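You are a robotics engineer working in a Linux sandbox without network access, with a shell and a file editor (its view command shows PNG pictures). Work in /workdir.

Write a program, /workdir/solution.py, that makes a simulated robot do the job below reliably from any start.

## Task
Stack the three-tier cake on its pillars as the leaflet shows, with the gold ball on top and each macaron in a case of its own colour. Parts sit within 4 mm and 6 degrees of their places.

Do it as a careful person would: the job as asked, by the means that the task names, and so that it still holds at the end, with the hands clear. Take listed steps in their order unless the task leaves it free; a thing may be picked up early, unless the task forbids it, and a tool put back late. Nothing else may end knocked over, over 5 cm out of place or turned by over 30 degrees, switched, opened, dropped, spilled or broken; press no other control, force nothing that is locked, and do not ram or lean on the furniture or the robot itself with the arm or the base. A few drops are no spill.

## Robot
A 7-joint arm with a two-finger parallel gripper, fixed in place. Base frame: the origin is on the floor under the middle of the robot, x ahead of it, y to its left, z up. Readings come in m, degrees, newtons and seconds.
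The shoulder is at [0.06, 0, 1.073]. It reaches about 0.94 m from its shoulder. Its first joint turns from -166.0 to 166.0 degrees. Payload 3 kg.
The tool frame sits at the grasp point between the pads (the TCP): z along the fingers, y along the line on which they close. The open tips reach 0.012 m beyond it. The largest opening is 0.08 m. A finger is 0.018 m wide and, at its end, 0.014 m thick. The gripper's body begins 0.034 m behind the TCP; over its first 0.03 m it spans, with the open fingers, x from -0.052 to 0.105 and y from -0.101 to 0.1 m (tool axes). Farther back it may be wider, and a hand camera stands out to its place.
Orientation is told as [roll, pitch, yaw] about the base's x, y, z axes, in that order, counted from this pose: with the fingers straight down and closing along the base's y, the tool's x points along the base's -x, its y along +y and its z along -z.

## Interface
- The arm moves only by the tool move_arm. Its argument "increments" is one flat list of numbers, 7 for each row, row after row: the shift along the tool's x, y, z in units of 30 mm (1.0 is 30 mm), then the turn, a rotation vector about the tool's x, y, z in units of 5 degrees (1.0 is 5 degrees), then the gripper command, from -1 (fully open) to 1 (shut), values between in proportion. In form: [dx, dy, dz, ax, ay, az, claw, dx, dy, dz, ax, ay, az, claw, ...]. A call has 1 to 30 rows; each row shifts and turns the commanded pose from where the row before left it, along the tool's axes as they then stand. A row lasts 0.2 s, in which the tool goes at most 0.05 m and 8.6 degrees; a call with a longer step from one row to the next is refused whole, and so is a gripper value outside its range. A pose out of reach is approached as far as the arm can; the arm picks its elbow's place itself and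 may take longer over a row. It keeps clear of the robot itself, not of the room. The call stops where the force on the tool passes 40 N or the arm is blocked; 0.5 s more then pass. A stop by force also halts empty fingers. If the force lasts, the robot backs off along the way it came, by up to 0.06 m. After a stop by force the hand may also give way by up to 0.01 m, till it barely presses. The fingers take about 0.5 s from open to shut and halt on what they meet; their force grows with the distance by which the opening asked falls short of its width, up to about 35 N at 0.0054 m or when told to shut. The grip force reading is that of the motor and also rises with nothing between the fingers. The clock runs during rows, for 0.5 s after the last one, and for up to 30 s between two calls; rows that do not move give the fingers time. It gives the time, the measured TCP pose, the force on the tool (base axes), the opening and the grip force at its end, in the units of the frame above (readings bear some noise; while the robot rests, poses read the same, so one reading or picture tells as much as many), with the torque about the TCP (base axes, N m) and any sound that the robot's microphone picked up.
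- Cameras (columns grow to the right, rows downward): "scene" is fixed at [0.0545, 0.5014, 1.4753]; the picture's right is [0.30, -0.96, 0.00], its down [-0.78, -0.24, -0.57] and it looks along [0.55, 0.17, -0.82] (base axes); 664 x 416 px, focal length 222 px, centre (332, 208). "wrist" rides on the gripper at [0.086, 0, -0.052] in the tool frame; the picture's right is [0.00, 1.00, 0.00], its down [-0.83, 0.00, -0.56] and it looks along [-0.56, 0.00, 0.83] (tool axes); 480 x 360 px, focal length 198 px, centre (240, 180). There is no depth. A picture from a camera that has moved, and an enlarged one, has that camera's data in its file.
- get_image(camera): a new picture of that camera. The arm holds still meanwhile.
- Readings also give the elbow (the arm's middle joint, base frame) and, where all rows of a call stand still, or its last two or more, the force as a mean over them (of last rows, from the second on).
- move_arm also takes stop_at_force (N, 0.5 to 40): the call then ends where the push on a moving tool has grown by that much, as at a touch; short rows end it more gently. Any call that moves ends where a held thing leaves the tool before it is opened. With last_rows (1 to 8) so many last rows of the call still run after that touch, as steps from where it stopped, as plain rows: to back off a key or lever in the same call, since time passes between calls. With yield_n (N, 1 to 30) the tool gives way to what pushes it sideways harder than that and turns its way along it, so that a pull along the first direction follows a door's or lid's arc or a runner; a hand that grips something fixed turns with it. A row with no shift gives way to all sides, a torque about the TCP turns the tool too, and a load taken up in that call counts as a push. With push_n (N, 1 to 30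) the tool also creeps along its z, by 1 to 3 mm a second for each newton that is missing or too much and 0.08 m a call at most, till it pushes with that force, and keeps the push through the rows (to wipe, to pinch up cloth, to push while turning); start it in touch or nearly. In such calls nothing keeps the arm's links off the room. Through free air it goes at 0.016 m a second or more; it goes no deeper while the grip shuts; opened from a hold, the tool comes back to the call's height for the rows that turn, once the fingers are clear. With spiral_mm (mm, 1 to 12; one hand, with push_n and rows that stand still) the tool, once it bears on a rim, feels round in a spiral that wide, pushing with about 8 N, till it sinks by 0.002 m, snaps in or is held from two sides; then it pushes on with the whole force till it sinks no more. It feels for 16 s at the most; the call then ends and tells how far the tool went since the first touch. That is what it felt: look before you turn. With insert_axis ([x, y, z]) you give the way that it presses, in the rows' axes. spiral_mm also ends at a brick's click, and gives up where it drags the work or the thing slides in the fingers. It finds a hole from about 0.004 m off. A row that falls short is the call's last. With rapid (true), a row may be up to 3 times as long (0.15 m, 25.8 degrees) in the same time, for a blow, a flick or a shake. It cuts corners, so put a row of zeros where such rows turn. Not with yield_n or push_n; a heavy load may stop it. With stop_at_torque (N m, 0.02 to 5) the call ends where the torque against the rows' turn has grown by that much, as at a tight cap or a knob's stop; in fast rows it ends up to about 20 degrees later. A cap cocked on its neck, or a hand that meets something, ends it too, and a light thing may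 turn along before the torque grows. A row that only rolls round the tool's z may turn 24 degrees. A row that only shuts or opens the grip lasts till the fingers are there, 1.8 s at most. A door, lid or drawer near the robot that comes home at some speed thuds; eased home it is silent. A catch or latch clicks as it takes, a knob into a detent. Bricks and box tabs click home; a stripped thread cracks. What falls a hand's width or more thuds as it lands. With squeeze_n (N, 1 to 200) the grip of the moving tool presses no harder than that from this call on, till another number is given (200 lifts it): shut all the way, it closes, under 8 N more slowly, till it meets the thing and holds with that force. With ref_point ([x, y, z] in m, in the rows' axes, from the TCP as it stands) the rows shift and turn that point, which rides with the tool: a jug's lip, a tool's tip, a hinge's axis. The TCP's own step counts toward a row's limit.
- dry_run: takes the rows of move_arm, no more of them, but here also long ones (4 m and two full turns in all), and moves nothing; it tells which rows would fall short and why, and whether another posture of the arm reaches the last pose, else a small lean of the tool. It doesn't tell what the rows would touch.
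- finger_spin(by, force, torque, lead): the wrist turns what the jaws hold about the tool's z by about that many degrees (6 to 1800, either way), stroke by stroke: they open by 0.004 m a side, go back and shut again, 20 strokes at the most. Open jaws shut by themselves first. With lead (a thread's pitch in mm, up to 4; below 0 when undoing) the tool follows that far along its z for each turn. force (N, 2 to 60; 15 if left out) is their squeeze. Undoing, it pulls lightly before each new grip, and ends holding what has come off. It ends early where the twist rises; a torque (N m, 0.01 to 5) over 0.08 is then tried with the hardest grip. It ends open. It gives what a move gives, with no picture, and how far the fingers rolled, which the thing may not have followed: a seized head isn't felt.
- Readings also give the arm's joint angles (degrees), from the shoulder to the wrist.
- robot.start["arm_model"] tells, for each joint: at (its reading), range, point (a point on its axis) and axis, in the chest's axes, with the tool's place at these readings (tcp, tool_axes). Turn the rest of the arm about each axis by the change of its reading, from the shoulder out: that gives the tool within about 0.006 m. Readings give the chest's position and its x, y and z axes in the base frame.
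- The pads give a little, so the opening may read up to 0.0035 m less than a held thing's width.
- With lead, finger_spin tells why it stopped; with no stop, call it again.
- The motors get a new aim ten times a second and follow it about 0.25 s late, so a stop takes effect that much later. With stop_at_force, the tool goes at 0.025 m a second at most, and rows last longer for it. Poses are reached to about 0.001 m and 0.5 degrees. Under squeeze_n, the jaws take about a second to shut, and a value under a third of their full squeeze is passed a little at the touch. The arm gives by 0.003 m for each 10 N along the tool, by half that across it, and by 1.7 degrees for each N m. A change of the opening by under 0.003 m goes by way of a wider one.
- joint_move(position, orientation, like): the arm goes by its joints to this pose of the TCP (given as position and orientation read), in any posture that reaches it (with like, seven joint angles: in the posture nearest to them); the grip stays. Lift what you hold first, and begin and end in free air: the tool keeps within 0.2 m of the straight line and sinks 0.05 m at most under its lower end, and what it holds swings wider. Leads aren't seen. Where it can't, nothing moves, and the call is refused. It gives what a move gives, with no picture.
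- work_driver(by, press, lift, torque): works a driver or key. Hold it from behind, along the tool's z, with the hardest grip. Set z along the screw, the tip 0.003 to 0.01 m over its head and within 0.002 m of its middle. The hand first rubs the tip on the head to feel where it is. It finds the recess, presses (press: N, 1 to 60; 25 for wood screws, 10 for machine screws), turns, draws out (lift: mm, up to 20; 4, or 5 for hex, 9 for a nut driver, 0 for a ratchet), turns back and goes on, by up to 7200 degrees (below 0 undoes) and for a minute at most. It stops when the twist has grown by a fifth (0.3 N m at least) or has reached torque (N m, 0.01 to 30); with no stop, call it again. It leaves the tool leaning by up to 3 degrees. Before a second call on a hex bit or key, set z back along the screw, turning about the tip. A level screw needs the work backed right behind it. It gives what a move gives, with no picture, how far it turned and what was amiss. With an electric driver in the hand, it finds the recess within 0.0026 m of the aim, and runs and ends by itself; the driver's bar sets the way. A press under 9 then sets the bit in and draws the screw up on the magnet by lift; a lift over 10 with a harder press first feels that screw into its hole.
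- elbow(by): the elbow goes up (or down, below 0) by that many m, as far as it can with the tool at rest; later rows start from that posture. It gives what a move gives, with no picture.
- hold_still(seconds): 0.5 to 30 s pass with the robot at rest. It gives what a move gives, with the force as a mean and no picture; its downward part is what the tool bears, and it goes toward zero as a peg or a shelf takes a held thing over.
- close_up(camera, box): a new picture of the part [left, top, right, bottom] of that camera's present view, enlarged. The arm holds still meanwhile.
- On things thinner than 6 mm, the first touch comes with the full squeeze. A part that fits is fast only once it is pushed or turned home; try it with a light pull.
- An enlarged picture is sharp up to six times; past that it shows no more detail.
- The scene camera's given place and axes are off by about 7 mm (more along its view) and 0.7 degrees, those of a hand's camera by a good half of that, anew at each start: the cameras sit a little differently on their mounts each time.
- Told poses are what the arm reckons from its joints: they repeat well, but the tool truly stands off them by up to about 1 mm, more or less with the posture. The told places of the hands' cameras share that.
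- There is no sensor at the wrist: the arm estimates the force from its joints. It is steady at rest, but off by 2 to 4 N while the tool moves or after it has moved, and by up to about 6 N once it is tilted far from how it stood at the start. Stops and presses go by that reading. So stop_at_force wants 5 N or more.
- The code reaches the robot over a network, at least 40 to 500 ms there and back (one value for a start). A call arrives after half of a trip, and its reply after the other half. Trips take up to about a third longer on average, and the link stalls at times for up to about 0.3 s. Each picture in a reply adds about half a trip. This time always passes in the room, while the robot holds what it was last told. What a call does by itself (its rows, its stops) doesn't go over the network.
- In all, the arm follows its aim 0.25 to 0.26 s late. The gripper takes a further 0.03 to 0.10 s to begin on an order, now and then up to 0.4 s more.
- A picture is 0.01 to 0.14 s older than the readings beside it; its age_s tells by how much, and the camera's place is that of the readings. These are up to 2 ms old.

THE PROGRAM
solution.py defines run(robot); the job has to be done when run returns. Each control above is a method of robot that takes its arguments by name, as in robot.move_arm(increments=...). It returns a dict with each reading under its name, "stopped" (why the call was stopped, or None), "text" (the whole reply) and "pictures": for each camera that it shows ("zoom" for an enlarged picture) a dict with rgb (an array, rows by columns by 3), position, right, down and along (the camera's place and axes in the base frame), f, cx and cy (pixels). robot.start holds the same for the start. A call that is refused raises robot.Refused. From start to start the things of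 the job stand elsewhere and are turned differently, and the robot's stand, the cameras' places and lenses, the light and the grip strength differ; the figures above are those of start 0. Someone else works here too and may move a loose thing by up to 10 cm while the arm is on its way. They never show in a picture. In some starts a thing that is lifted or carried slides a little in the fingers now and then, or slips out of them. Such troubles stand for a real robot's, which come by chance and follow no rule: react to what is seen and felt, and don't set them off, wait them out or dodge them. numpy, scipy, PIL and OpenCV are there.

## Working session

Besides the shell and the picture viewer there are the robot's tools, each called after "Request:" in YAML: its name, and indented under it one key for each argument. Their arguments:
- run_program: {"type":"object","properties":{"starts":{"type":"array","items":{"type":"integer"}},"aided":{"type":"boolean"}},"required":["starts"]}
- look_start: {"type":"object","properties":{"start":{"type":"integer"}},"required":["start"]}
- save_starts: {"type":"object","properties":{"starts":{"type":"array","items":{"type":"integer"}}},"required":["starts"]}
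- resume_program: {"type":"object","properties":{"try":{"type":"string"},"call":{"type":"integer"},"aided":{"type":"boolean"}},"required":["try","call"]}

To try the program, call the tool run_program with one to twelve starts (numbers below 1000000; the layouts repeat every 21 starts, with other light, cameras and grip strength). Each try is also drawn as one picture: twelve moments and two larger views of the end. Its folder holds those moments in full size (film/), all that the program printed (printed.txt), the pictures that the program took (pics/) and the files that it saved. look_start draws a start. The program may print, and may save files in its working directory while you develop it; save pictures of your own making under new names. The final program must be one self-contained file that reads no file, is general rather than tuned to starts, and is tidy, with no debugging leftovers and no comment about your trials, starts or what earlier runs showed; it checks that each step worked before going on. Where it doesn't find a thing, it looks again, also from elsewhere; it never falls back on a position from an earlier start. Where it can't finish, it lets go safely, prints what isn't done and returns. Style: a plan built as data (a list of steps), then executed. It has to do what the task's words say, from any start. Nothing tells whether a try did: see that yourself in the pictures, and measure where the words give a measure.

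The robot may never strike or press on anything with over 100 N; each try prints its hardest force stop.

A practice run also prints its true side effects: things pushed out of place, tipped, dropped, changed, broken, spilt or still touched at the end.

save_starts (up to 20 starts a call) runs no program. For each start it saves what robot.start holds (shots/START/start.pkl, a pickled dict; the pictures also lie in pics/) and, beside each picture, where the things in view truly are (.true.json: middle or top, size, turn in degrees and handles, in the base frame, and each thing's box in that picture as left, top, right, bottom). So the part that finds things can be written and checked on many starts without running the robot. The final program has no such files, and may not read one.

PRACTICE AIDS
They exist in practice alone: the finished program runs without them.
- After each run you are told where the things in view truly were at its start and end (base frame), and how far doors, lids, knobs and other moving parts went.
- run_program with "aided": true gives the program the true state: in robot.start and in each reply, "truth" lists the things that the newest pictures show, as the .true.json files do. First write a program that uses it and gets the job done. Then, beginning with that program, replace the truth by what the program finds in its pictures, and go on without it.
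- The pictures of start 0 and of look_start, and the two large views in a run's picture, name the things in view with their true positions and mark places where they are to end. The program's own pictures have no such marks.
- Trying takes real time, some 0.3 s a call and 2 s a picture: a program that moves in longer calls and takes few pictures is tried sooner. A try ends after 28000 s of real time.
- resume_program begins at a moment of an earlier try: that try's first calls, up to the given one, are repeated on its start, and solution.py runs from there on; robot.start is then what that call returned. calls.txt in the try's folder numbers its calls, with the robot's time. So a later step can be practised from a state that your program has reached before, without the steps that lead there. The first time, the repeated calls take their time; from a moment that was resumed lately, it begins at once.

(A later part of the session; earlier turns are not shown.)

```bash
cd /workdir; cat src/15_*.py src/25_*.py
```

```text
# ------------------------------------------------------------------------------------------ solids

def signed_distance(beyond):
    return np.sqrt(np.square(np.maximum(beyond, 0)).sum(axis=0)) + np.minimum(np.max(beyond, axis=0), 0)


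class Drum:
    """A cylinder round a pose's upright, with rounded edges."""

    def __init__(self, pose, radius, bottom, top, rounding=0.0):
        self.centre, self.axis, self.rounding = pose((bottom + top) / 2 * Z), pose.axis, rounding
        self.radius, self.half = radius - rounding, (top - bottom) / 2 - rounding
        self.size = np.hypot(radius, (top - bottom) / 2)

    def distance(self, points):
        d = points - self.centre
        along = d @ self.axis
        out = np.sqrt(np.maximum(np.einsum("...k,...k", d, d) - along ** 2, 0))
        return signed_distance(np.array([out - self.radius, np.abs(along) - self.half])) - self.rounding


class Block:
    def __init__(self, pose, low, high):
        self.centre, self.axes = pose(np.add(low, high) / 2), pose.R
        self.half = np.subtract(high, low) / 2
        self.size, self.corners = np.linalg.norm(self.half), pose(list(itertools.product(*zip(low, high))))

    def distance(self, points):
        return signed_distance(np.moveaxis(np.abs((points - self.centre) @ self.axes) - self.half, -1, 0))


def clearance(points, solids, enough=0.06):
    """The least distance from the solids of each set of points (the last two axes), up to enough."""
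    sets = points.reshape(-1, *points.shape[-2:])
    least = np.full(len(sets), enough)
    low, high = sets.min(axis=1), sets.max(axis=1)
    for solid in solids:
        near = np.linalg.norm(solid.centre - np.clip(solid.centre, low, high), axis=1) < solid.size + enough
        if near.any():
            least[near] = np.minimum(least[near], solid.distance(sets[near]).min(axis=1))
    return least.reshape(points.shape[:-2])


def hidden(points, eye, solids, margin=-0.0007):
    """Whether the line of sight to each point comes nearer than the margin to a solid."""
    shares = np.linspace(0.0, 0.95, 40) ** 1.6
    return clearance(points[:, None] + shares[:, None] * (eye - points)[:, None], solids, 0.01) < margin


def box_skin(xs, ys, zs, spacing):
    axes = [np.linspace(lo, hi, max(2, int(np.ceil((hi - lo) / spacing)) + 1)) for lo, hi in (xs, ys, zs)]
    grid = np.array(list(itertools.product(*axes)))
    return grid[((grid == grid.min(axis=0)) | (grid == grid.max(axis=0))).any(axis=1)]


HAND_SKIN = np.vstack([
    box_skin((-0.019, 0.019), (-0.1, 0.1), (-0.046, -0.034), 0.0125),
    box_skin((-0.031, 0.031), (-0.103, 0.103), (-0.12, -0.075), 0.035),
    box_skin((-0.024, 0.024), (-0.102, 0.102), (-0.075, -0.06), 0.03),
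    box_skin((-0.053, -0.028), (-0.016, 0.016), (-0.085, -0.044), 0.016),
    box_skin((0.072, 0.11), (-0.016, 0.016), (-0.083, -0.046), 0.019),
    box_skin((0.03, 0.072), (-0.006, 0.006), (-0.095, -0.07), 0.02),
    box_skin((-0.045, 0.045), (-0.1, 0.1), (-0.17, -0.12), 0.05),
])
FINGER_PROFILE = [(0.012, 0.0, 0.014), (0.003, 0.0, 0.014), (-0.006, 0.0, 0.014),
                  (-0.015, 0.011, 0.021), (-0.024, 0.01, 0.026), (-0.034, 0.01, 0.026)]


def finger_skin(opening):
    return np.array([(x, side * (opening / 2 + y), z) for z, inner, outer in FINGER_PROFILE
                     for y in (inner, outer) for x in (-0.009, 0.0, 0.009) for side in (-1, 1)])


def finger_solids(pose, opening):
    return [Block(pose @ spin(side), (-0.009, opening / 2, -0.034), (0.009, opening / 2 + 0.02, FINGER_TIP))
            for side in (0, 180)]

# ------------------------------------------------------------------------------------------ shapes

@dataclass(frozen=True, eq=False)
class Grip:
    """A way to hold a part across a width, with the hand's pose and the offset it comes from in the part's frame.

    The fingers come at one opening and let go at another. A risk marks a grip that is only taken where the others are awkward.
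    """
    pose: Pose
    width: float
    opening: float
    release: float
    squeeze: float
    lead_in: tuple = (0.0, 0.0, 0.0)
    risk: float = 0.0

    def moved(self, by):
        return replace(self, pose=by @ self.pose, lead_in=by.R @ self.lead_in)


def pinch(height, pitch, depth=0.003):
    """The hand in a part's frame, with the pads' middle on the part's axis."""
    axes = hand_axes(0.0, pitch)
    return Pose(height * Z - depth * axes[:, 2], axes)


class Shape:
    """A kind of thing, of which the job has a count.

    Drums (radius, bottom, top, rounding) enclose it. Turns about its axis leave it the same, and so does turning it
    over where it is reversible. A part is seated in one of its grips; its spare grips only serve to move it on the
    counter, where it lies as in its resting pose. In the hand it may be off by its play, or have slid. Once dropped,
    it is sought by its colour, width and core, in any of its attitudes, till a sure share of its edges is seen.
    """
    name, count, drums, turns, reversible = "", 1, (), range(0, 360, 15), False
    middle, size, resting, grips, spare_grips = np.zeros(3), 0.0, Pose(), (), ()
    colour, width, core, attitudes, sure = "", 0.0, np.zeros(1), (), 0.85
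    play, slides = (1, 1, 2, 1, 1.5, 1), (3, 0, 6, 0, 7, 0)
    speed, hover, headroom, tries = 0.18, 0.05, 0.022, 7

    @cached_property
    def symmetries(self):
        sides = [Pose()] + [Pose(2 * self.middle, turn(Y, 180))] * self.reversible
        return [side @ spin(yaw) for side in sides for yaw in self.turns]

    def variants(self, pose):
        return [pose @ symmetry for symmetry in self.symmetries]

    def centred(self, point, attitude):
        return Pose(point, attitude) @ Pose(-self.middle)

    def lookalikes(self, pose):
        """Other poses that may be taken for this one at first sight."""
        return [self.centred(pose(self.middle), attitude) for attitude in self.attitudes]

    def all_of(self, grips):
        return [grip.moved(symmetry) for grip in grips for symmetry in self.symmetries]

    def solids(self, pose):
        return [Drum(pose, *drum) for drum in self.drums]

    @cached_property
    def skin(self):
        return np.vstack([circle(radius - (rounding if z in (bottom, top) else 0), z, 24 if radius > 0.03 else 8)
                          for radius, bottom, top, rounding in self.drums
                          for z in np.linspace(bottom, top, 3 + int((top - bottom) / 0.02))])


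class Macaron(Shape):
    RADIUS, HEIGHT = 0.0207, 0.024
    SHELL = [(0.012, 0.012), (0.0165, 0.0108), (0.0202, 0.0075), (RADIUS, 0.0049), (0.0201, 0.0032)]
    BODY = revolved([(radius, 0.012 + side * z) for radius, z in SHELL for side in (-1, 1)])
    drums, middle, size, width = [(RADIUS, 0.0, HEIGHT, 0.007)], HEIGHT / 2 * Z, 0.024, 2 * RADIUS
    count, reversible, headroom, play = 2, True, 0.04, (2, 1, 2, 1.5, 3, 1.5)
    attitudes = [pointing(axis) for axis in directions(90)[:45]]

    def __init__(self, colour):
        self.name, self.colour = f"{colour} macaron", colour
        self.grips = self.spare_grips = [
            Grip(pinch(0.0075 + 0.0127 * np.cos(np.radians(45 - abs(pitch))), pitch), 2 * self.RADIUS, 0.058, 0.051, 12)
            for pitch in range(-50, 51, 10)]

    def edges(self, view, pose):
        outline, eye = outline_edge(view, pose, self.BODY, "colour"), pose.inverse(view.pose.p) - self.middle
        radius, z = self.SHELL[-1]
        filling = circle_edge(view, pose, self.middle + np.sign(eye[2]) * z * Z, radius, "colour")
        facing = np.sum(unit(flat(filling.points)) * unit(eye + self.middle - filling.points), axis=1) > 0.45
        return [outline.where(np.abs(outline.points[:, 2] - self.middle[2]) > 0.0045),
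                filling.where(facing & (view.pixel_size(pose.p) < 0.0005))]


class Pillar(Shape):
    count, reversible, sure = 4, True, 0.8
    play, slides = (0.15, 1, 2, 1, 1.5, 1), (0, 0, 14, 0, 7, 0)

    def __init__(self, name, radius, length, colour):
        self.name, self.radius, self.length, self.colour = name, radius, length, colour
        self.drums, self.middle, self.size = [(radius, 0.0, length, 0.003)], length / 2 * Z, length / 2
        self.width, self.core = 2 * radius, np.linspace(-1, 1, 9) * (length / 2 - radius)
        self.body = revolved([(radius - 0.002, 0.0), (radius, 0.003), (radius, length - 0.003), (radius - 0.002, length)])
        self.resting = Pose(radius * Z, turn(Y, 90)) @ Pose(-self.middle)
        self.grips = [self.grip(pinch(length - 0.019 + abs(pitch) * 1e-4, pitch)) for pitch in (0, -15, 15, -25, 25, -35, -45)]
        self.grips += [self.shallow_grip(length - 0.022, pitch) for pitch in (-45, 65)]
        self.spare_grips = [self.shallow_grip(share * length, pitch) for share in (0.25, 0.5, 0.75) for pitch in (-90, -75, -60, -45, 65)]

    def lookalikes(self, pose):
        return [pose @ Pose(shift * Z) for shift in span(0.04, 0.004)]

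    def grip(self, pose, risk=0.0):
        return Grip(pose, 2 * self.radius, 2 * self.radius + 0.013, 2 * self.radius + 0.01, 25, risk=risk)

    def shallow_grip(self, height, pitch):
        """A grip that keeps the fingers' corners off the counter on which the pillar lies."""
        along, across, _ = np.abs(heading(pitch))
        return self.grip(pinch(height, pitch, FINGER_TIP + (0.0013 + 0.009 * along - self.radius) / across), 1.5)

    def edges(self, view, pose):
        ends = [circle_edge(view, pose, z * Z, self.radius - 0.002, "colour", 1, 32) for z, side in ((0.0, -1), (self.length, 1))
                if side * unit(view.pose.p - pose(z * Z)) @ pose.axis > 0.4]
        return [outline_edge(view, pose, self.body, "colour", 120)] + ends


class Ball(Shape):
    RADIUS, CENTRE, STICK = 0.016, 0.056, 0.003
    name, colour, middle, size, width = "gold ball", "gold", CENTRE * Z, 0.06, 2 * RADIUS
    drums = [(RADIUS, CENTRE - RADIUS, CENTRE + RADIUS, RADIUS), (STICK, 0.0, CENTRE, 0.002)]
    STICK_BODY = revolved([(0.0015, 0.0), (STICK - 0.0001, 0.004), (STICK - 0.0001, CENTRE - RADIUS + 0.004)])
    play, slides, tries = (2, 1, 3, 3, 3, 3), (3, 0, 6, 0, 18, 0), 3
    resting = Pose(RADIUS * Z, turn(Y, 76.0)) @ Pose(-CENTRE * Z)
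    attitudes = [turn(Z, yaw) @ turn(Y, tilt) for tilt in (0, 55, 76, 100, 130, 180) for yaw in range(0, 360, 10 if tilt % 180 else 360)]

    def __init__(self):
        """The hand camera can tell how the stick slants only in a grip that is nearly in line with it."""
        self.grips = [self.grip(pinch(self.CENTRE, pitch, 0.005), 2.0 * (pitch < -35)) for pitch in range(0, -41, -5)]
        self.spare_grips = []
        for yaw, pitch in itertools.product(range(0, 360, 10), (-26, -13, 0, 13, 26, 35, 44)):
            for depth, risk in ((0.005, 0.0), (0.008, 2.0)):
                pose = self.resting.inverse @ spin(yaw) @ pinch(self.RADIUS, pitch, depth)
                if clearance(np.outer(np.linspace(0.0, 0.04, 21), Z), finger_solids(pose, 2 * self.RADIUS)) > self.STICK + 0.0005:
                    self.spare_grips.append(self.grip(pose, risk))
                    break

    def grip(self, pose, risk=0.0):
        return Grip(pose, 2 * self.RADIUS, 0.043, 0.041, 20, risk=risk)

    def edges(self, view, pose):
        eye, radius = pose.inverse(view.pose.p) - self.middle, self.RADIUS - 0.0003
        share = radius / np.linalg.norm(eye)
        rim = self.middle + radius * circle(np.sqrt(1 - share ** 2), share, 60) @ swing(Z, eye).T
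        stick = outline_edge(view, pose, self.STICK_BODY, "light", 450)
        return [outline_edge(view, pose, rim, "colour", 60), stick.where((stick.points[:, 2] < 0.001) | (np.arange(450) % 9 == 0))]


class Tier(Shape):
    """A cake with gold-ringed sockets in its top."""
    turns, attitudes, sure = range(0, 360, 90), [turn(Z, yaw) for yaw in range(0, 90, 5)], 0.7

    def __init__(self, name, radius, height, socket_circle, ring, socket_depth):
        self.name, self.radius, self.height, self.ring, self.socket_depth = name, radius, height, ring, socket_depth
        self.sockets = circle(socket_circle, height, 4 if socket_circle else 1)
        self.socket_floors = [Pose(socket - socket_depth * Z) for socket in self.sockets]
        self.middle, self.drums = height / 2 * Z, [(socket_circle + 0.02, height - 0.001, height, 0.0)]

    def socket_edges(self, view, pose):
        if unit(view.pose.p - pose(self.height * Z)) @ pose.axis < 0.3:
            return []
        return [circle_edge(view, pose, centre, radius, "warm", falls, 32)
                for centre in self.sockets for radius, falls in zip(self.ring, (-1, 1))]

    edges = socket_edges


class BottomTier(Tier):
    BOARD, BOARD_TOP = 0.148, 0.012
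    CASE_CIRCLE, CASE_RADIUS, CASE_DEPTH = 0.1173, 0.025, 0.006

    def __init__(self, *measures):
        super().__init__(*measures)
        self.size = self.BOARD
        self.drums = [(self.BOARD, 0.0, self.BOARD_TOP, 0.0), (self.radius, 0.0, self.height, 0.003)]

    def edges(self, view, pose):
        board = revolved([(self.BOARD, 0.0), (self.BOARD, self.BOARD_TOP)], 180)
        return self.socket_edges(view, pose) + [outline_edge(view, pose, board, "gold", 160)]


class UpperTier(Tier):
    """A cake on a plate that has a rim of sixteen flats, and four cups for feet.

    Only the plate is touched: it is slid by its rim, and carried with a finger under it that reaches in to a tuck
    from its axis. For that it has to stand at the counter's edge.
    """
    RIM_BOTTOM, RIM_TOP, RIM_WALL, FLAT, CUP_DEPTH = 0.016, 0.0299, 0.003, 22.5, 0.016
    speed, hover = 0.12, 0.055
    play, slides = (2, 1, 2, 3, 3, 1.5), (3, 1, 3, 5, 5, 1.5)

    def __init__(self, *measures, colour, rim, foot, foot_circle, lean, bite, squeeze, tuck):
        super().__init__(*measures)
        self.colour, self.width = colour, 2 * self.radius
        self.rim, self.size, self.foot, self.feet, self.tuck = rim, rim + 0.005, foot, circle(foot_circle, 0.0, 4), tuck
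        self.drums = [(foot_circle + foot, 0.0, self.RIM_BOTTOM, 0.0), (rim, self.RIM_BOTTOM, self.RIM_TOP, 0.0),
                      (self.radius, self.RIM_BOTTOM, self.height, 0.005)]
        self.cake = revolved([(self.radius, self.RIM_TOP)] + [
            (self.radius - inset, self.height - drop) for inset, drop in ((0, 0.005), (0.0015, 0.0015), (0.005, 0))], 90)
        self.spare_grips = [self.rim_grip(lean, bite, squeeze, side).moved(spin(direction - 90))
                            for direction in np.arange(self.FLAT / 2, 90, self.FLAT) for side in (0, 180)]
        grips = [self.level_grip(side).moved(spin(direction - 90)) for direction in range(0, 90, 15) for side in (0, 180)]
        self.grips = [grip for grip in grips if clearance(self.feet + 0.01 * Z, finger_solids(grip.pose, grip.width)) > foot + 0.003]

    def rim_grip(self, lean, bite, squeeze, side):
        """The hand astride the rim, leaning outward so that the inner finger clears the cake."""
        axes, slope = turn(X, -lean) @ hand_axes(side), np.radians(lean)
        width, along = (self.RIM_WALL + bite * np.sin(slope)) / np.cos(slope), axes[:, 2]
        inner_edge = np.array([0.0, self.rim - self.RIM_WALL, self.RIM_TOP])
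        pose = Pose(inner_edge + (width / 2 + 0.0008) * np.cross(X, along) + (bite - FINGER_TIP) * along, axes)
        return Grip(pose, width, width + 0.004, width + 0.004, squeeze, (0.0, 0.016 * np.tan(slope) - 0.003, 0.016))

    def level_grip(self, side):
        """The hand level, one finger under the plate and one on its rim."""
        pose = Pose([0.0, self.tuck + FINGER_TIP, (self.RIM_BOTTOM + self.RIM_TOP) / 2], turn(X, -90) @ hand_axes(side))
        return Grip(pose, self.RIM_TOP - self.RIM_BOTTOM, 0.023, 0.022, 200, (0.0, 0.03, 0.0))

    def cake_edge(self, view, pose):
        outline = outline_edge(view, pose, self.cake, "colour", 160)
        return outline.where(outline.points[:, 2] > self.RIM_TOP + 0.003)

    def edges(self, view, pose):
        wall = circle_edge(view, pose, self.RIM_BOTTOM * Z, self.rim, "colour", 1, 120)
        facing = np.sum(unit(flat(wall.points)) * unit(pose.inverse(view.pose.p) - wall.points), axis=1) > 0.25
        return self.socket_edges(view, pose) + [wall.where(facing), self.cake_edge(view, pose)] + [
            circle_edge(view, pose, self.RIM_TOP * Z, radius, "light", falls, 120)
            for radius, falls in ((self.rim, 1), (self.rim - self.RIM_WALL, -1))]


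class Feet(Shape):
    """The cups under an upper tier's plate."""

    def __init__(self, tier):
        self.tier, self.middle = tier, tier.middle
        self.foot = revolved([(tier.foot, 0.0), (tier.foot, tier.RIM_BOTTOM + 0.001)], 36)

    def solids(self, pose):
        return self.tier.solids(pose)[1:] + [Drum(pose @ Pose(foot), self.tier.foot, 0.0, 0.02) for foot in self.tier.feet]

    def edges(self, view, pose):
        return [outline_edge(view, pose, self.foot + foot, "colour", 60) for foot in self.tier.feet]


class Profile(Feet):
    """An upper tier as it is seen from the side."""

    def edges(self, view, pose):
        tier = self.tier
        plate = revolved([(tier.rim, tier.RIM_BOTTOM), (tier.rim, tier.RIM_TOP)], 90)
        return super().edges(view, pose) + [outline_edge(view, pose, plate, "colour", 160), tier.cake_edge(view, pose)]


class Rack(Shape):
    """The wooden block that holds the pillars, long ones in one row and short ones in the other."""
    LOW, HIGH, FLOOR = (-0.112, -0.046, 0.0), (0.112, 0.046, 0.031), 0.006
    COLUMNS, ROW = (-0.046, 0.0, 0.046, 0.092), 0.027
    name, middle, size = "rack", 0.03 * Z, 0.13

    def solids(self, pose):
        return [Block(pose, self.LOW, self.HIGH)]

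    def edges(self, view, pose):
        return [outline_edge(view, pose, self.solids(Pose())[0].corners, "wood", 160)]

    def stock(self):
        return [(shape, Pose([x, side * self.ROW, self.FLOOR])) for shape, side in ((LONG, -1), (SHORT, 1)) for x in self.COLUMNS]


class Leaflet(Shape):
    """A leaning sheet: x runs along its foot and y up its face."""
    WIDTH, HEIGHT = 0.42, 0.33

    def solids(self, pose):
        return [Block(pose, (-self.WIDTH / 2, 0.0, -0.12), (self.WIDTH / 2, self.HEIGHT, 0.0))]

    def edges(self, view, pose):
        sheet = np.array([(x * self.WIDTH / 2, y, 0.0) for x in (-1, 1) for y in (0.008, 0.2)])
        edge = outline_edge(view, pose, sheet, "light", 200)
        return [edge.where(np.abs(edge.points[:, 0]) > self.WIDTH / 2 - 1e-6)]


class Brink(Shape):
    """A stretch of the counter's edge: x runs along it and y inward."""

    def __init__(self, first, last):
        self.points = np.outer(np.linspace(first, last, 160), X)

    def edges(self, view, pose):
        along = unit(view.project(pose(self.points + 1e-3 * X)) - view.project(pose(self.points)))
        return [Edge(view, self.points, along[:, ::-1] * [-1, 1], "faint")]


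MACARONS = {colour: Macaron(colour) for colour in ("pink", "teal", "yellow")}
LONG, SHORT = Pillar("long pillar", 0.008, 0.110, "white"), Pillar("short pillar", 0.007, 0.092, "gold")
BOTTOM, SOCKETS = (kind("bottom tier", 0.09, 0.072, 0.0467, (0.0094, 0.0116), 0.060) for kind in (BottomTier, Tier))
MIDDLE = UpperTier("middle tier", 0.06, 0.068, 0.034, (0.0084, 0.0106), 0.048, colour="white", rim=0.082,
                   foot=0.0125, foot_circle=0.0467, lean=20.0, bite=0.0095, squeeze=14, tuck=0.0635)
TOP = UpperTier("top tier", 0.037, 0.060, 0.0, (0.0044, 0.0066), 0.040, colour="blue", rim=0.058,
                foot=0.0115, foot_circle=0.034, lean=27.0, bite=0.008, squeeze=7, tuck=0.044)
BALL, RACK, LEAFLET = Ball(), Rack(), Leaflet()


@dataclass(eq=False)
class Thing:
    shape: Shape
    pose: Pose

    @property
    def middle(self):
        return self.pose(self.shape.middle)

    @property
    def solids(self):
        return self.shape.solids(self.pose)

    @property
    def way_out(self):
        """The direction in which it is lifted: along its axis where it may stand in a hole."""
        return self.pose.axis if self.shape in (LONG, SHORT, BALL) and self.pose.lean < 25 else Z


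def solids_of(things):
    return [solid for thing in things for solid in thing.solids]
```

```bash
cd /workdir; cat src/30_*.py
```

```text
# -------------------------------------------------------------------------------------- kinematics

def azimuth(point):
    return float(bearing(point - SHOULDER))


def angles_round(axis, a, b):
    """The turns about axes from directions a to directions b, which are square to them."""
    return np.degrees(np.arctan2(np.sum(axis * np.cross(a, b), axis=-1), np.sum(a * b, axis=-1)))


def spun(a, axis, angles):
    """Directions turned about axes that are square to them."""
    cos, sin, _ = heading(angles).T[..., None]
    return cos * a + sin * np.cross(axis, a)


class Postures:
    """The arm's joint angles and links for tool poses, to rank them before the robot is asked.

    The elbow is straight over the line from shoulder to wrist, or swivelled round it; the angles hold for the former.
    """
    UPPER_ARM, FOREARM, WRIST_OFFSET, HAND, LINK_RADIUS = 0.3266, 0.3928, 0.088, 0.21, 0.06
    SHOULDER_BEND, WRIST_BEND = 14.6, 12.1
    FOREARM_BALLS = ((0.37, 0.0), (0.3, 0.0), (0.22, 0.0), (0.15, 0.05), (0.075, 0.06), (0.0, 0.075), (0.0, 0.0))
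    LOW, HIGH = np.array([[-158, -93, -158, 39, -158, -27, -205], [158, 93, 158, 168, 158, 173, 115]])

    def __init__(self, poses, swivel=0.0):
        R = np.array([pose.R for pose in poses])
        fingers = R[:, :, 2]
        wrist = flange = np.array([pose.p for pose in poses]) - self.HAND * fingers - SHOULDER
        for _ in range(4):
            reach, out = np.clip(np.linalg.norm(wrist, axis=1), 0.1, 0.719), unit(wrist)
            at_shoulder, at_wrist = (np.degrees(np.arccos((reach ** 2 + a ** 2 - b ** 2) / (2 * reach * a)))
                                     for a, b in itertools.permutations((self.UPPER_ARM, self.FOREARM)))
            side = spun(unit(np.cross(Z, out)), out, swivel)
            along = spun(out, side, at_wrist + self.WRIST_BEND)
            hinge = unit(np.cross(along, fingers))
            hinge[np.sum(hinge * side, axis=1) < -0.85] *= -1
            wrist = flange - self.WRIST_OFFSET * np.cross(fingers, hinge)
        lift = np.degrees(np.arccos(out[:, 2])) - at_shoulder - self.SHOULDER_BEND
        self.angles = np.column_stack([
            bearing(out), lift, 0 * lift, at_shoulder + at_wrist + self.SHOULDER_BEND + self.WRIST_BEND, angles_round(along, side, hinge),
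            angles_round(hinge, along, fingers), wrap(angles_round(fingers, hinge, R[:, :, 1]) + 45.0) - 45.0])
        self.links = SHOULDER + np.stack([wrist - back * along + aside * hinge for back, aside in self.FOREARM_BALLS] + [flange], axis=1)

    @property
    def bent(self):
        """Whether the elbow stays clear of full stretch, where it could flip over, as well as at the first pose."""
        return self.angles[:, 3].min() >= min(self.LOW[3], self.angles[0, 3])

    @property
    def strain(self):
        """Grows as a posture nears a joint's limit, full stretch or the wrist's singular line; infinite past a limit."""
        q = self.angles
        room = np.minimum(q - self.LOW, self.HIGH - q)
        return (np.square(np.maximum(1 - room / 25, 0)).sum(axis=1) + 4 * np.square(np.maximum(1 - np.abs(q[:, 5]) / 25, 0))
                + np.square(q[:, 4] / 110) + np.where(room.min(axis=1) < 0, np.inf, 0.0))


def winding(pose):
    """The hand's yaw, counted on past a half turn as the wrist's range has it."""
    q = Postures([pose]).angles[0]
    by_joints = q[0] - q[4] - q[6]
    return by_joints + wrap(bearing(-swing(pose.axis, -Z) @ pose.R[:, 0]) - by_joints)


def line(start, goal, step=0.02):
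    """Poses on a straight way on which the wrist doesn't wind past its limits and a load stays level."""
    yaw = winding(goal) - winding(start)
    unwound = Pose(goal.p, turn(Z, -yaw) @ goal.R)
    distance, angle = start.gap(unwound)
    count = max(1, int(np.ceil(max(distance / step, max(angle, abs(yaw)) / 10))))
    poses = [start.toward(unwound, k / count) for k in range(1, count + 1)]
    return [pose.turned(turn(Z, yaw * k / count), pose.p) for k, pose in enumerate(poses, 1)]


# --------------------------------------------------------------------------------------------- arm

class Arm:
    """Moves the tool along lists of poses and keeps track of the pose last commanded."""

    def __init__(self, robot):
        self.robot = robot
        self.claw = max(-1.0, 1 - 2 * robot.start["opening"] / FULL_OPENING)
        self.held_width = 0.0
        self.read(robot.start)
        self.aim, self.readings = self.pose, 1

    def read(self, reply):
        R = Rotation.from_euler("xyz", reply["orientation"], degrees=True).as_matrix()
        self.pose = Pose(reply["position"], R @ FINGERS_DOWN)
        self.opening, self.joints = reply["opening"], np.array(reply["joint angles"])

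    def rows(self, path):
        return [float(v) for a, b in zip([self.aim] + path, path)
                for v in (*(a.R.T @ (b.p - a.p) / 0.03), *(turn_vector(a.R.T @ b.R) / 5), self.claw)]

    def can_follow(self, path):
        picks = np.unique(np.linspace(0, len(path) - 1, 30).round().astype(int))
        try:
            return "would fall short" not in self.robot.dry_run(increments=self.rows([path[k] for k in picks]))
        except self.robot.Refused:
            return False

    def paced(self, path, speed):
        """One pose for each row, starting and ending gently."""
        knots = [self.aim] + path
        efforts = [max(d / (0.2 * speed), a / min(8.0, 50 * speed), 1e-9)
                   for d, a in (p.gap(q) for p, q in zip(knots, path))]
        marks = np.concatenate([[0.0], np.cumsum(efforts)])
        count = int(np.ceil(marks[-1])) + (2 if marks[-1] > 1 else 0)
        pace = np.minimum(np.minimum(np.arange(1, count + 1), np.arange(count, 0, -1)), 2.5) if count > 3 else np.ones(count)
        places = np.interp(np.cumsum(pace) / pace.sum() * marks[-1], marks, np.arange(len(knots)))
        legs = np.minimum(places.astype(int), len(path) - 1)
        return [knots[leg].toward(knots[leg + 1], place - leg) for leg, place in zip(legs, places)]

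    def follow(self, path, speed=0.18, rest=0, **options):
        """Runs through the poses; gives the reason where the robot stopped early."""
        poses = self.paced(path, speed)
        poses += [poses[-1]] * rest
        for first in range(0, len(poses), 30):
            chunk = poses[first:first + 30]
            reply = self.robot.move_arm(increments=self.rows(chunk), **options)
            self.read(reply)
            self.aim, self.readings = (self.pose, 1) if reply["stopped"] else (chunk[-1], self.readings)
            if self.held_width and (self.opening < 0.4 * self.held_width or "left the tool" in str(reply["stopped"])):
                raise Slipped("it slipped from the fingers")
            if reply["stopped"]:
                return reply["stopped"]
        self.readings = min(self.readings + 1, 4)
        self.aim = self.aim.toward(self.pose, 1.0 if self.aim.gap(self.pose)[0] > 0.004 else 1 / self.readings)
        return None

    def move(self, path, speed=0.18, rest=0):
        stopped = self.follow(path, speed, rest)
        if stopped:
            raise Trouble(f"the arm was stopped: {stopped}")

    def touch(self, goal, force, speed=0.025):
        """Goes straight toward a pose and tells whether the tool met something first."""
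        return self.follow([goal], speed, stop_at_force=force) is not None

    def feel_to(self, goal, speed=0.025):
        """Goes gently to a pose that should be free."""
        self.touch(goal, 7.0, speed)
        if self.pose.gap(goal)[0] > 0.003:
            raise Trouble("the fingers met something on the way")

    def right_elbow(self, by_joints):
        """Undoes the swivel that the elbow gathers on the way; going by the joints does it fully, but sways the tool."""
        if abs(self.joints[2]) < 20 and self.joints[3] > 28:
            return
        like = Postures([self.aim]).angles[0]
        with suppress(self.robot.Refused):
            if by_joints and np.abs(like - self.joints)[4:].max() < 45:
                orientation = Rotation.from_matrix(self.aim.R @ FINGERS_DOWN).as_euler("xyz", degrees=True)
                self.read(self.robot.joint_move(position=self.aim.p.tolist(), orientation=orientation.tolist(), like=like.tolist()))
                self.aim, self.readings = self.pose, 1
            else:
                self.read(self.robot.elbow(by=0.3))

    def set_opening(self, width, **options):
        self.claw = float(np.clip(1 - 2 * width / FULL_OPENING, -1, 1))
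        self.read(self.robot.move_arm(increments=self.rows([self.aim]), **options))

    def squeeze(self, force):
        """Shuts the fingers with at most that force and gives it time to build up."""
        self.set_opening(0.0, squeeze_n=force)
        self.read(self.robot.move_arm(increments=self.rows([self.aim] * 4)))
```

```bash
cd /workdir; cat src/60_*.py
```

```text
# -------------------------------------------------------------------------------------------- hand

class Hand:
    """Plans and makes the moves of the hand, its camera and what it holds, clear of the scene."""

    def __init__(self, robot, scene):
        self.robot, self.scene, self.arm = robot, scene, Arm(robot)
        self.lens = Lens(np.median(robot.start["pictures"]["wrist"]["rgb"].reshape(-1, 3), axis=0))
        self.held = self.grip = None

    @property
    def load(self):
        """The held part where it is now; its pose in self.held is in the tool's frame."""
        return Thing(self.held.shape, self.arm.pose @ self.held.pose)

    def skin(self):
        load = [self.held.pose(self.held.shape.skin)] if self.held else []
        return np.vstack([HAND_SKIN, finger_skin(self.arm.opening)] + load)

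    def seen_as(self, shape):
        """What the hand camera sees of a part between the fingers."""
        return Profile(shape) if isinstance(shape, UpperTier) and angle_between(self.arm.pose.axis, -Z) > 60 else shape

    def room(self, poses, skin, solids, floor=0.0):
        """How far the skin stays from the solids, and from a floor over the counter, in each pose."""
        points = np.array([pose(skin) for pose in poses]).reshape(-1, len(skin), 3)
        return np.minimum(clearance(points, solids), self.scene.above_counter(points).min(axis=1) - floor)

    def elbow_room(self, poses, solids):
        """How far the arm's links stay from the solids and the counter, however the elbow swivels on the way."""
        links = np.concatenate([Postures(poses, swivel).links for swivel in (-30, 0, 30)], axis=1)
        return np.minimum(clearance(links, solids, 0.12), self.scene.above_counter(links).min(axis=1)) - Postures.LINK_RADIUS

    def strain(self, poses):
        """The arm's strain in each pose; being near the scene camera adds to it."""
        postures = Postures(poses)
        return postures.strain + 2.0 * (clearance(postures.links, [self.scene.scene_camera], 0.1) < Postures.LINK_RADIUS)

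    def rate(self, poses, opening, solids):
        """The cost of working in each pose with the fingers at an opening."""
        costs = self.strain(poses) + np.square(np.degrees(np.arccos(np.clip([-pose.axis[2] for pose in poses], -1, 1))) / 45)
        for gauge, least, ample in ((lambda left: self.room(left, finger_skin(opening), solids, -0.001), 0.001, 0.008),
                                    (lambda left: self.room(left, HAND_SKIN, solids), 0.003, 0.025),
                                    (lambda left: self.elbow_room(left, solids), 0.005, 0.04)):
            left = np.flatnonzero(np.isfinite(costs))
            if len(left):
                room = gauge([poses[k] for k in left])
                costs[left] += np.where(room > least, 3 * np.square(np.maximum(1 - room / ample, 0)), np.inf)
        return costs

    def detour(self, poses):
        """How long the way to each pose is, roughly."""
        q = Postures([self.arm.aim] + poses).angles
        return np.linalg.norm([pose.p - self.arm.aim.p for pose in poses], axis=1) / 0.5 + np.abs(q[1:, 6] - q[0, 6]) / 300

    def routes(self, goal, margin):
        """Ways that clear the scene: the straight one, and the lowest ones up, across and down, some of them bowed."""
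        start, skin, solids = self.arm.aim, self.skin(), self.scene.solids()

        def room(poses, floor=0.0):
            return np.minimum(self.room(poses, skin, solids, floor), self.elbow_room(poses, solids))

        def raised(end, height, pull):
            radius = apart(end.p, SHOULDER)
            outward = np.clip(radius - pull, min(radius, 0.42), max(radius, 0.68)) - radius
            return end.shifted(max(height - end.p[2], 0) * Z + outward * unit(flat(end.p - SHOULDER)))

        ends = np.minimum(room([start, goal]), margin) - 0.003
        direct = line(start, goal)
        distance, angle = start.gap(goal)
        floor, least = (0.0, ends.min()) if distance < 0.03 and angle < 15 else (0.03, margin)
        if room(direct, floor).min() > least:
            yield direct
        for pull in (0.0, 0.08, -0.06, 0.18):
            for height in np.arange(min(start.p[2], goal.p[2]), CEILING + 0.02, 0.02):
                a, b = (raised(end, height, pull) for end in (start, goal))
                legs = line(start, a), line(a, b), line(b, goal)
                if room([a] + legs[1], 0.03).min() > margin and all(room(leg).min() > end for leg, end in zip(legs[::2], ends)):
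                    yield legs[0] + legs[1] + legs[2]
                    break

    def travel(self, *goals):
        """Goes to the first of the poses to which there is a way, and gives its number; ways that strain the wrist come last."""
        arm, speed = self.arm, self.held.shape.speed if self.held else Shape.speed
        for easy, margins in ((True, (0.02, 0.008)), (False, (0.012,))):
            for (number, goal), margin in itertools.product(enumerate(goals), margins):
                for path in self.routes(goal, margin):
                    postures = Postures(path)
                    if postures.bent and np.isfinite(postures.strain).all() == easy and arm.can_follow(path):
                        arm.move(path, speed, rest=2)
                        self.settle()
                        return number
        raise NoWay("there is no clear way to the next pose")

    def settle(self):
        self.arm.right_elbow(not self.held and self.room([self.arm.aim], self.skin(), self.scene.solids())[0] > 0.04)

    def rise(self, height, speed=0.06):
        self.arm.move([self.arm.aim.shifted(min(height, CEILING - self.arm.aim.p[2]) * Z)], speed)

    def picture(self):
        return View(self.robot.get_image(camera="wrist")["pictures"]["wrist"], self.lens, self.arm.opening)

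    def close_up(self, thing, margin=0.014):
        """An enlarged picture of the part of the view that holds a thing."""
        camera = self.arm.pose @ CAMERA @ self.lens.mount
        whole = self.robot.start["pictures"]["wrist"]
        size = np.array(whole["rgb"].shape[1::-1])
        local = camera.inverse(thing.pose(thing.shape.skin))
        pixels = np.clip(size / 2 + whole["f"] * local[:, :2] / np.maximum(local[:, 2:], 0.01), 0, size)
        border = margin * whole["f"] / max(np.median(local[:, 2]), 0.08)
        half = size / 2 * np.clip(((np.ptp(pixels, axis=0) + 2 * border) / size).max(), 1 / 6, 1)
        centre = np.clip((pixels.min(axis=0) + pixels.max(axis=0)) / 2, half, size - half)
        reply = self.robot.close_up(camera="wrist", box=[int(round(v)) for v in (*(centre - half), *(centre + half))])
        return View(reply["pictures"]["zoom"], self.lens, self.arm.opening)

    def viewing_costs(self, poses):
        solids = self.scene.solids()
        room = np.minimum(self.room(poses, self.skin(), solids), self.elbow_room(poses, solids))
        return np.where((room > 0.022) & (np.array([pose.p[2] for pose in poses]) <= CEILING), self.strain(poses), np.inf)

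    def look_at(self, thing, distance=0.22, slant=18.0, avoid=None):
        """Brings the camera to where it has a free view of a thing, if asked from another side than before."""
        point, poses, costs = thing.middle, [], []
        for side, off_axis, steeper, farther in itertools.product(range(-90, 200, 30), (12, 26, 42, 56), (-12, 0, 8), (1.0, 1.35)):
            yaw, angle = azimuth(point) + side, slant + steeper
            back = np.cos(np.radians(angle)) * Z - np.sin(np.radians(angle)) * heading(yaw)
            poses.append(camera_at(point + distance * farther * back, hand_axes(yaw, off_axis - angle)))
            costs.append(abs(steeper) * slant / 700 + farther + abs(off_axis - 26) / 50
                         + (2 * (angle_between(back, avoid - point) < 15) if avoid is not None else 0))
        costs = np.array(costs) + self.detour(poses) + self.viewing_costs(poses)
        marks, others, order = thing.pose(thing.shape.skin[::3]), self.scene.solids(thing), cheapest(costs, 60)
        for k in order:
            costs[k] += 6 * hidden(marks, poses[k](CAMERA.p), others).mean()
        self.travel(*(poses[k] for k in sorted(order, key=costs.__getitem__)[:5]))

    def view_from_above(self, point, height=0.46, pitch=18):
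        """A wide view from over a point, or from as near to it as the arm gets."""
        direction, radius = azimuth(point), np.clip(apart(point, SHOULDER), 0.3, 0.62)
        choices = np.array(list(itertools.product((0.0, -0.04, -0.08, -0.13, 0.05), (0.0, -0.04, 0.04), (0, -30, 30))))
        poses = [camera_at(flat(SHOULDER) + (radius + out) * heading(direction) + (self.scene.counter + height + up) * Z,
                           hand_axes(direction + side, pitch)) for out, up, side in choices]
        self.travel(*(poses[k] for k in cheapest(np.abs(choices) @ [30, 40, 0.05] + self.viewing_costs(poses), 5)))
        return self.picture()
```

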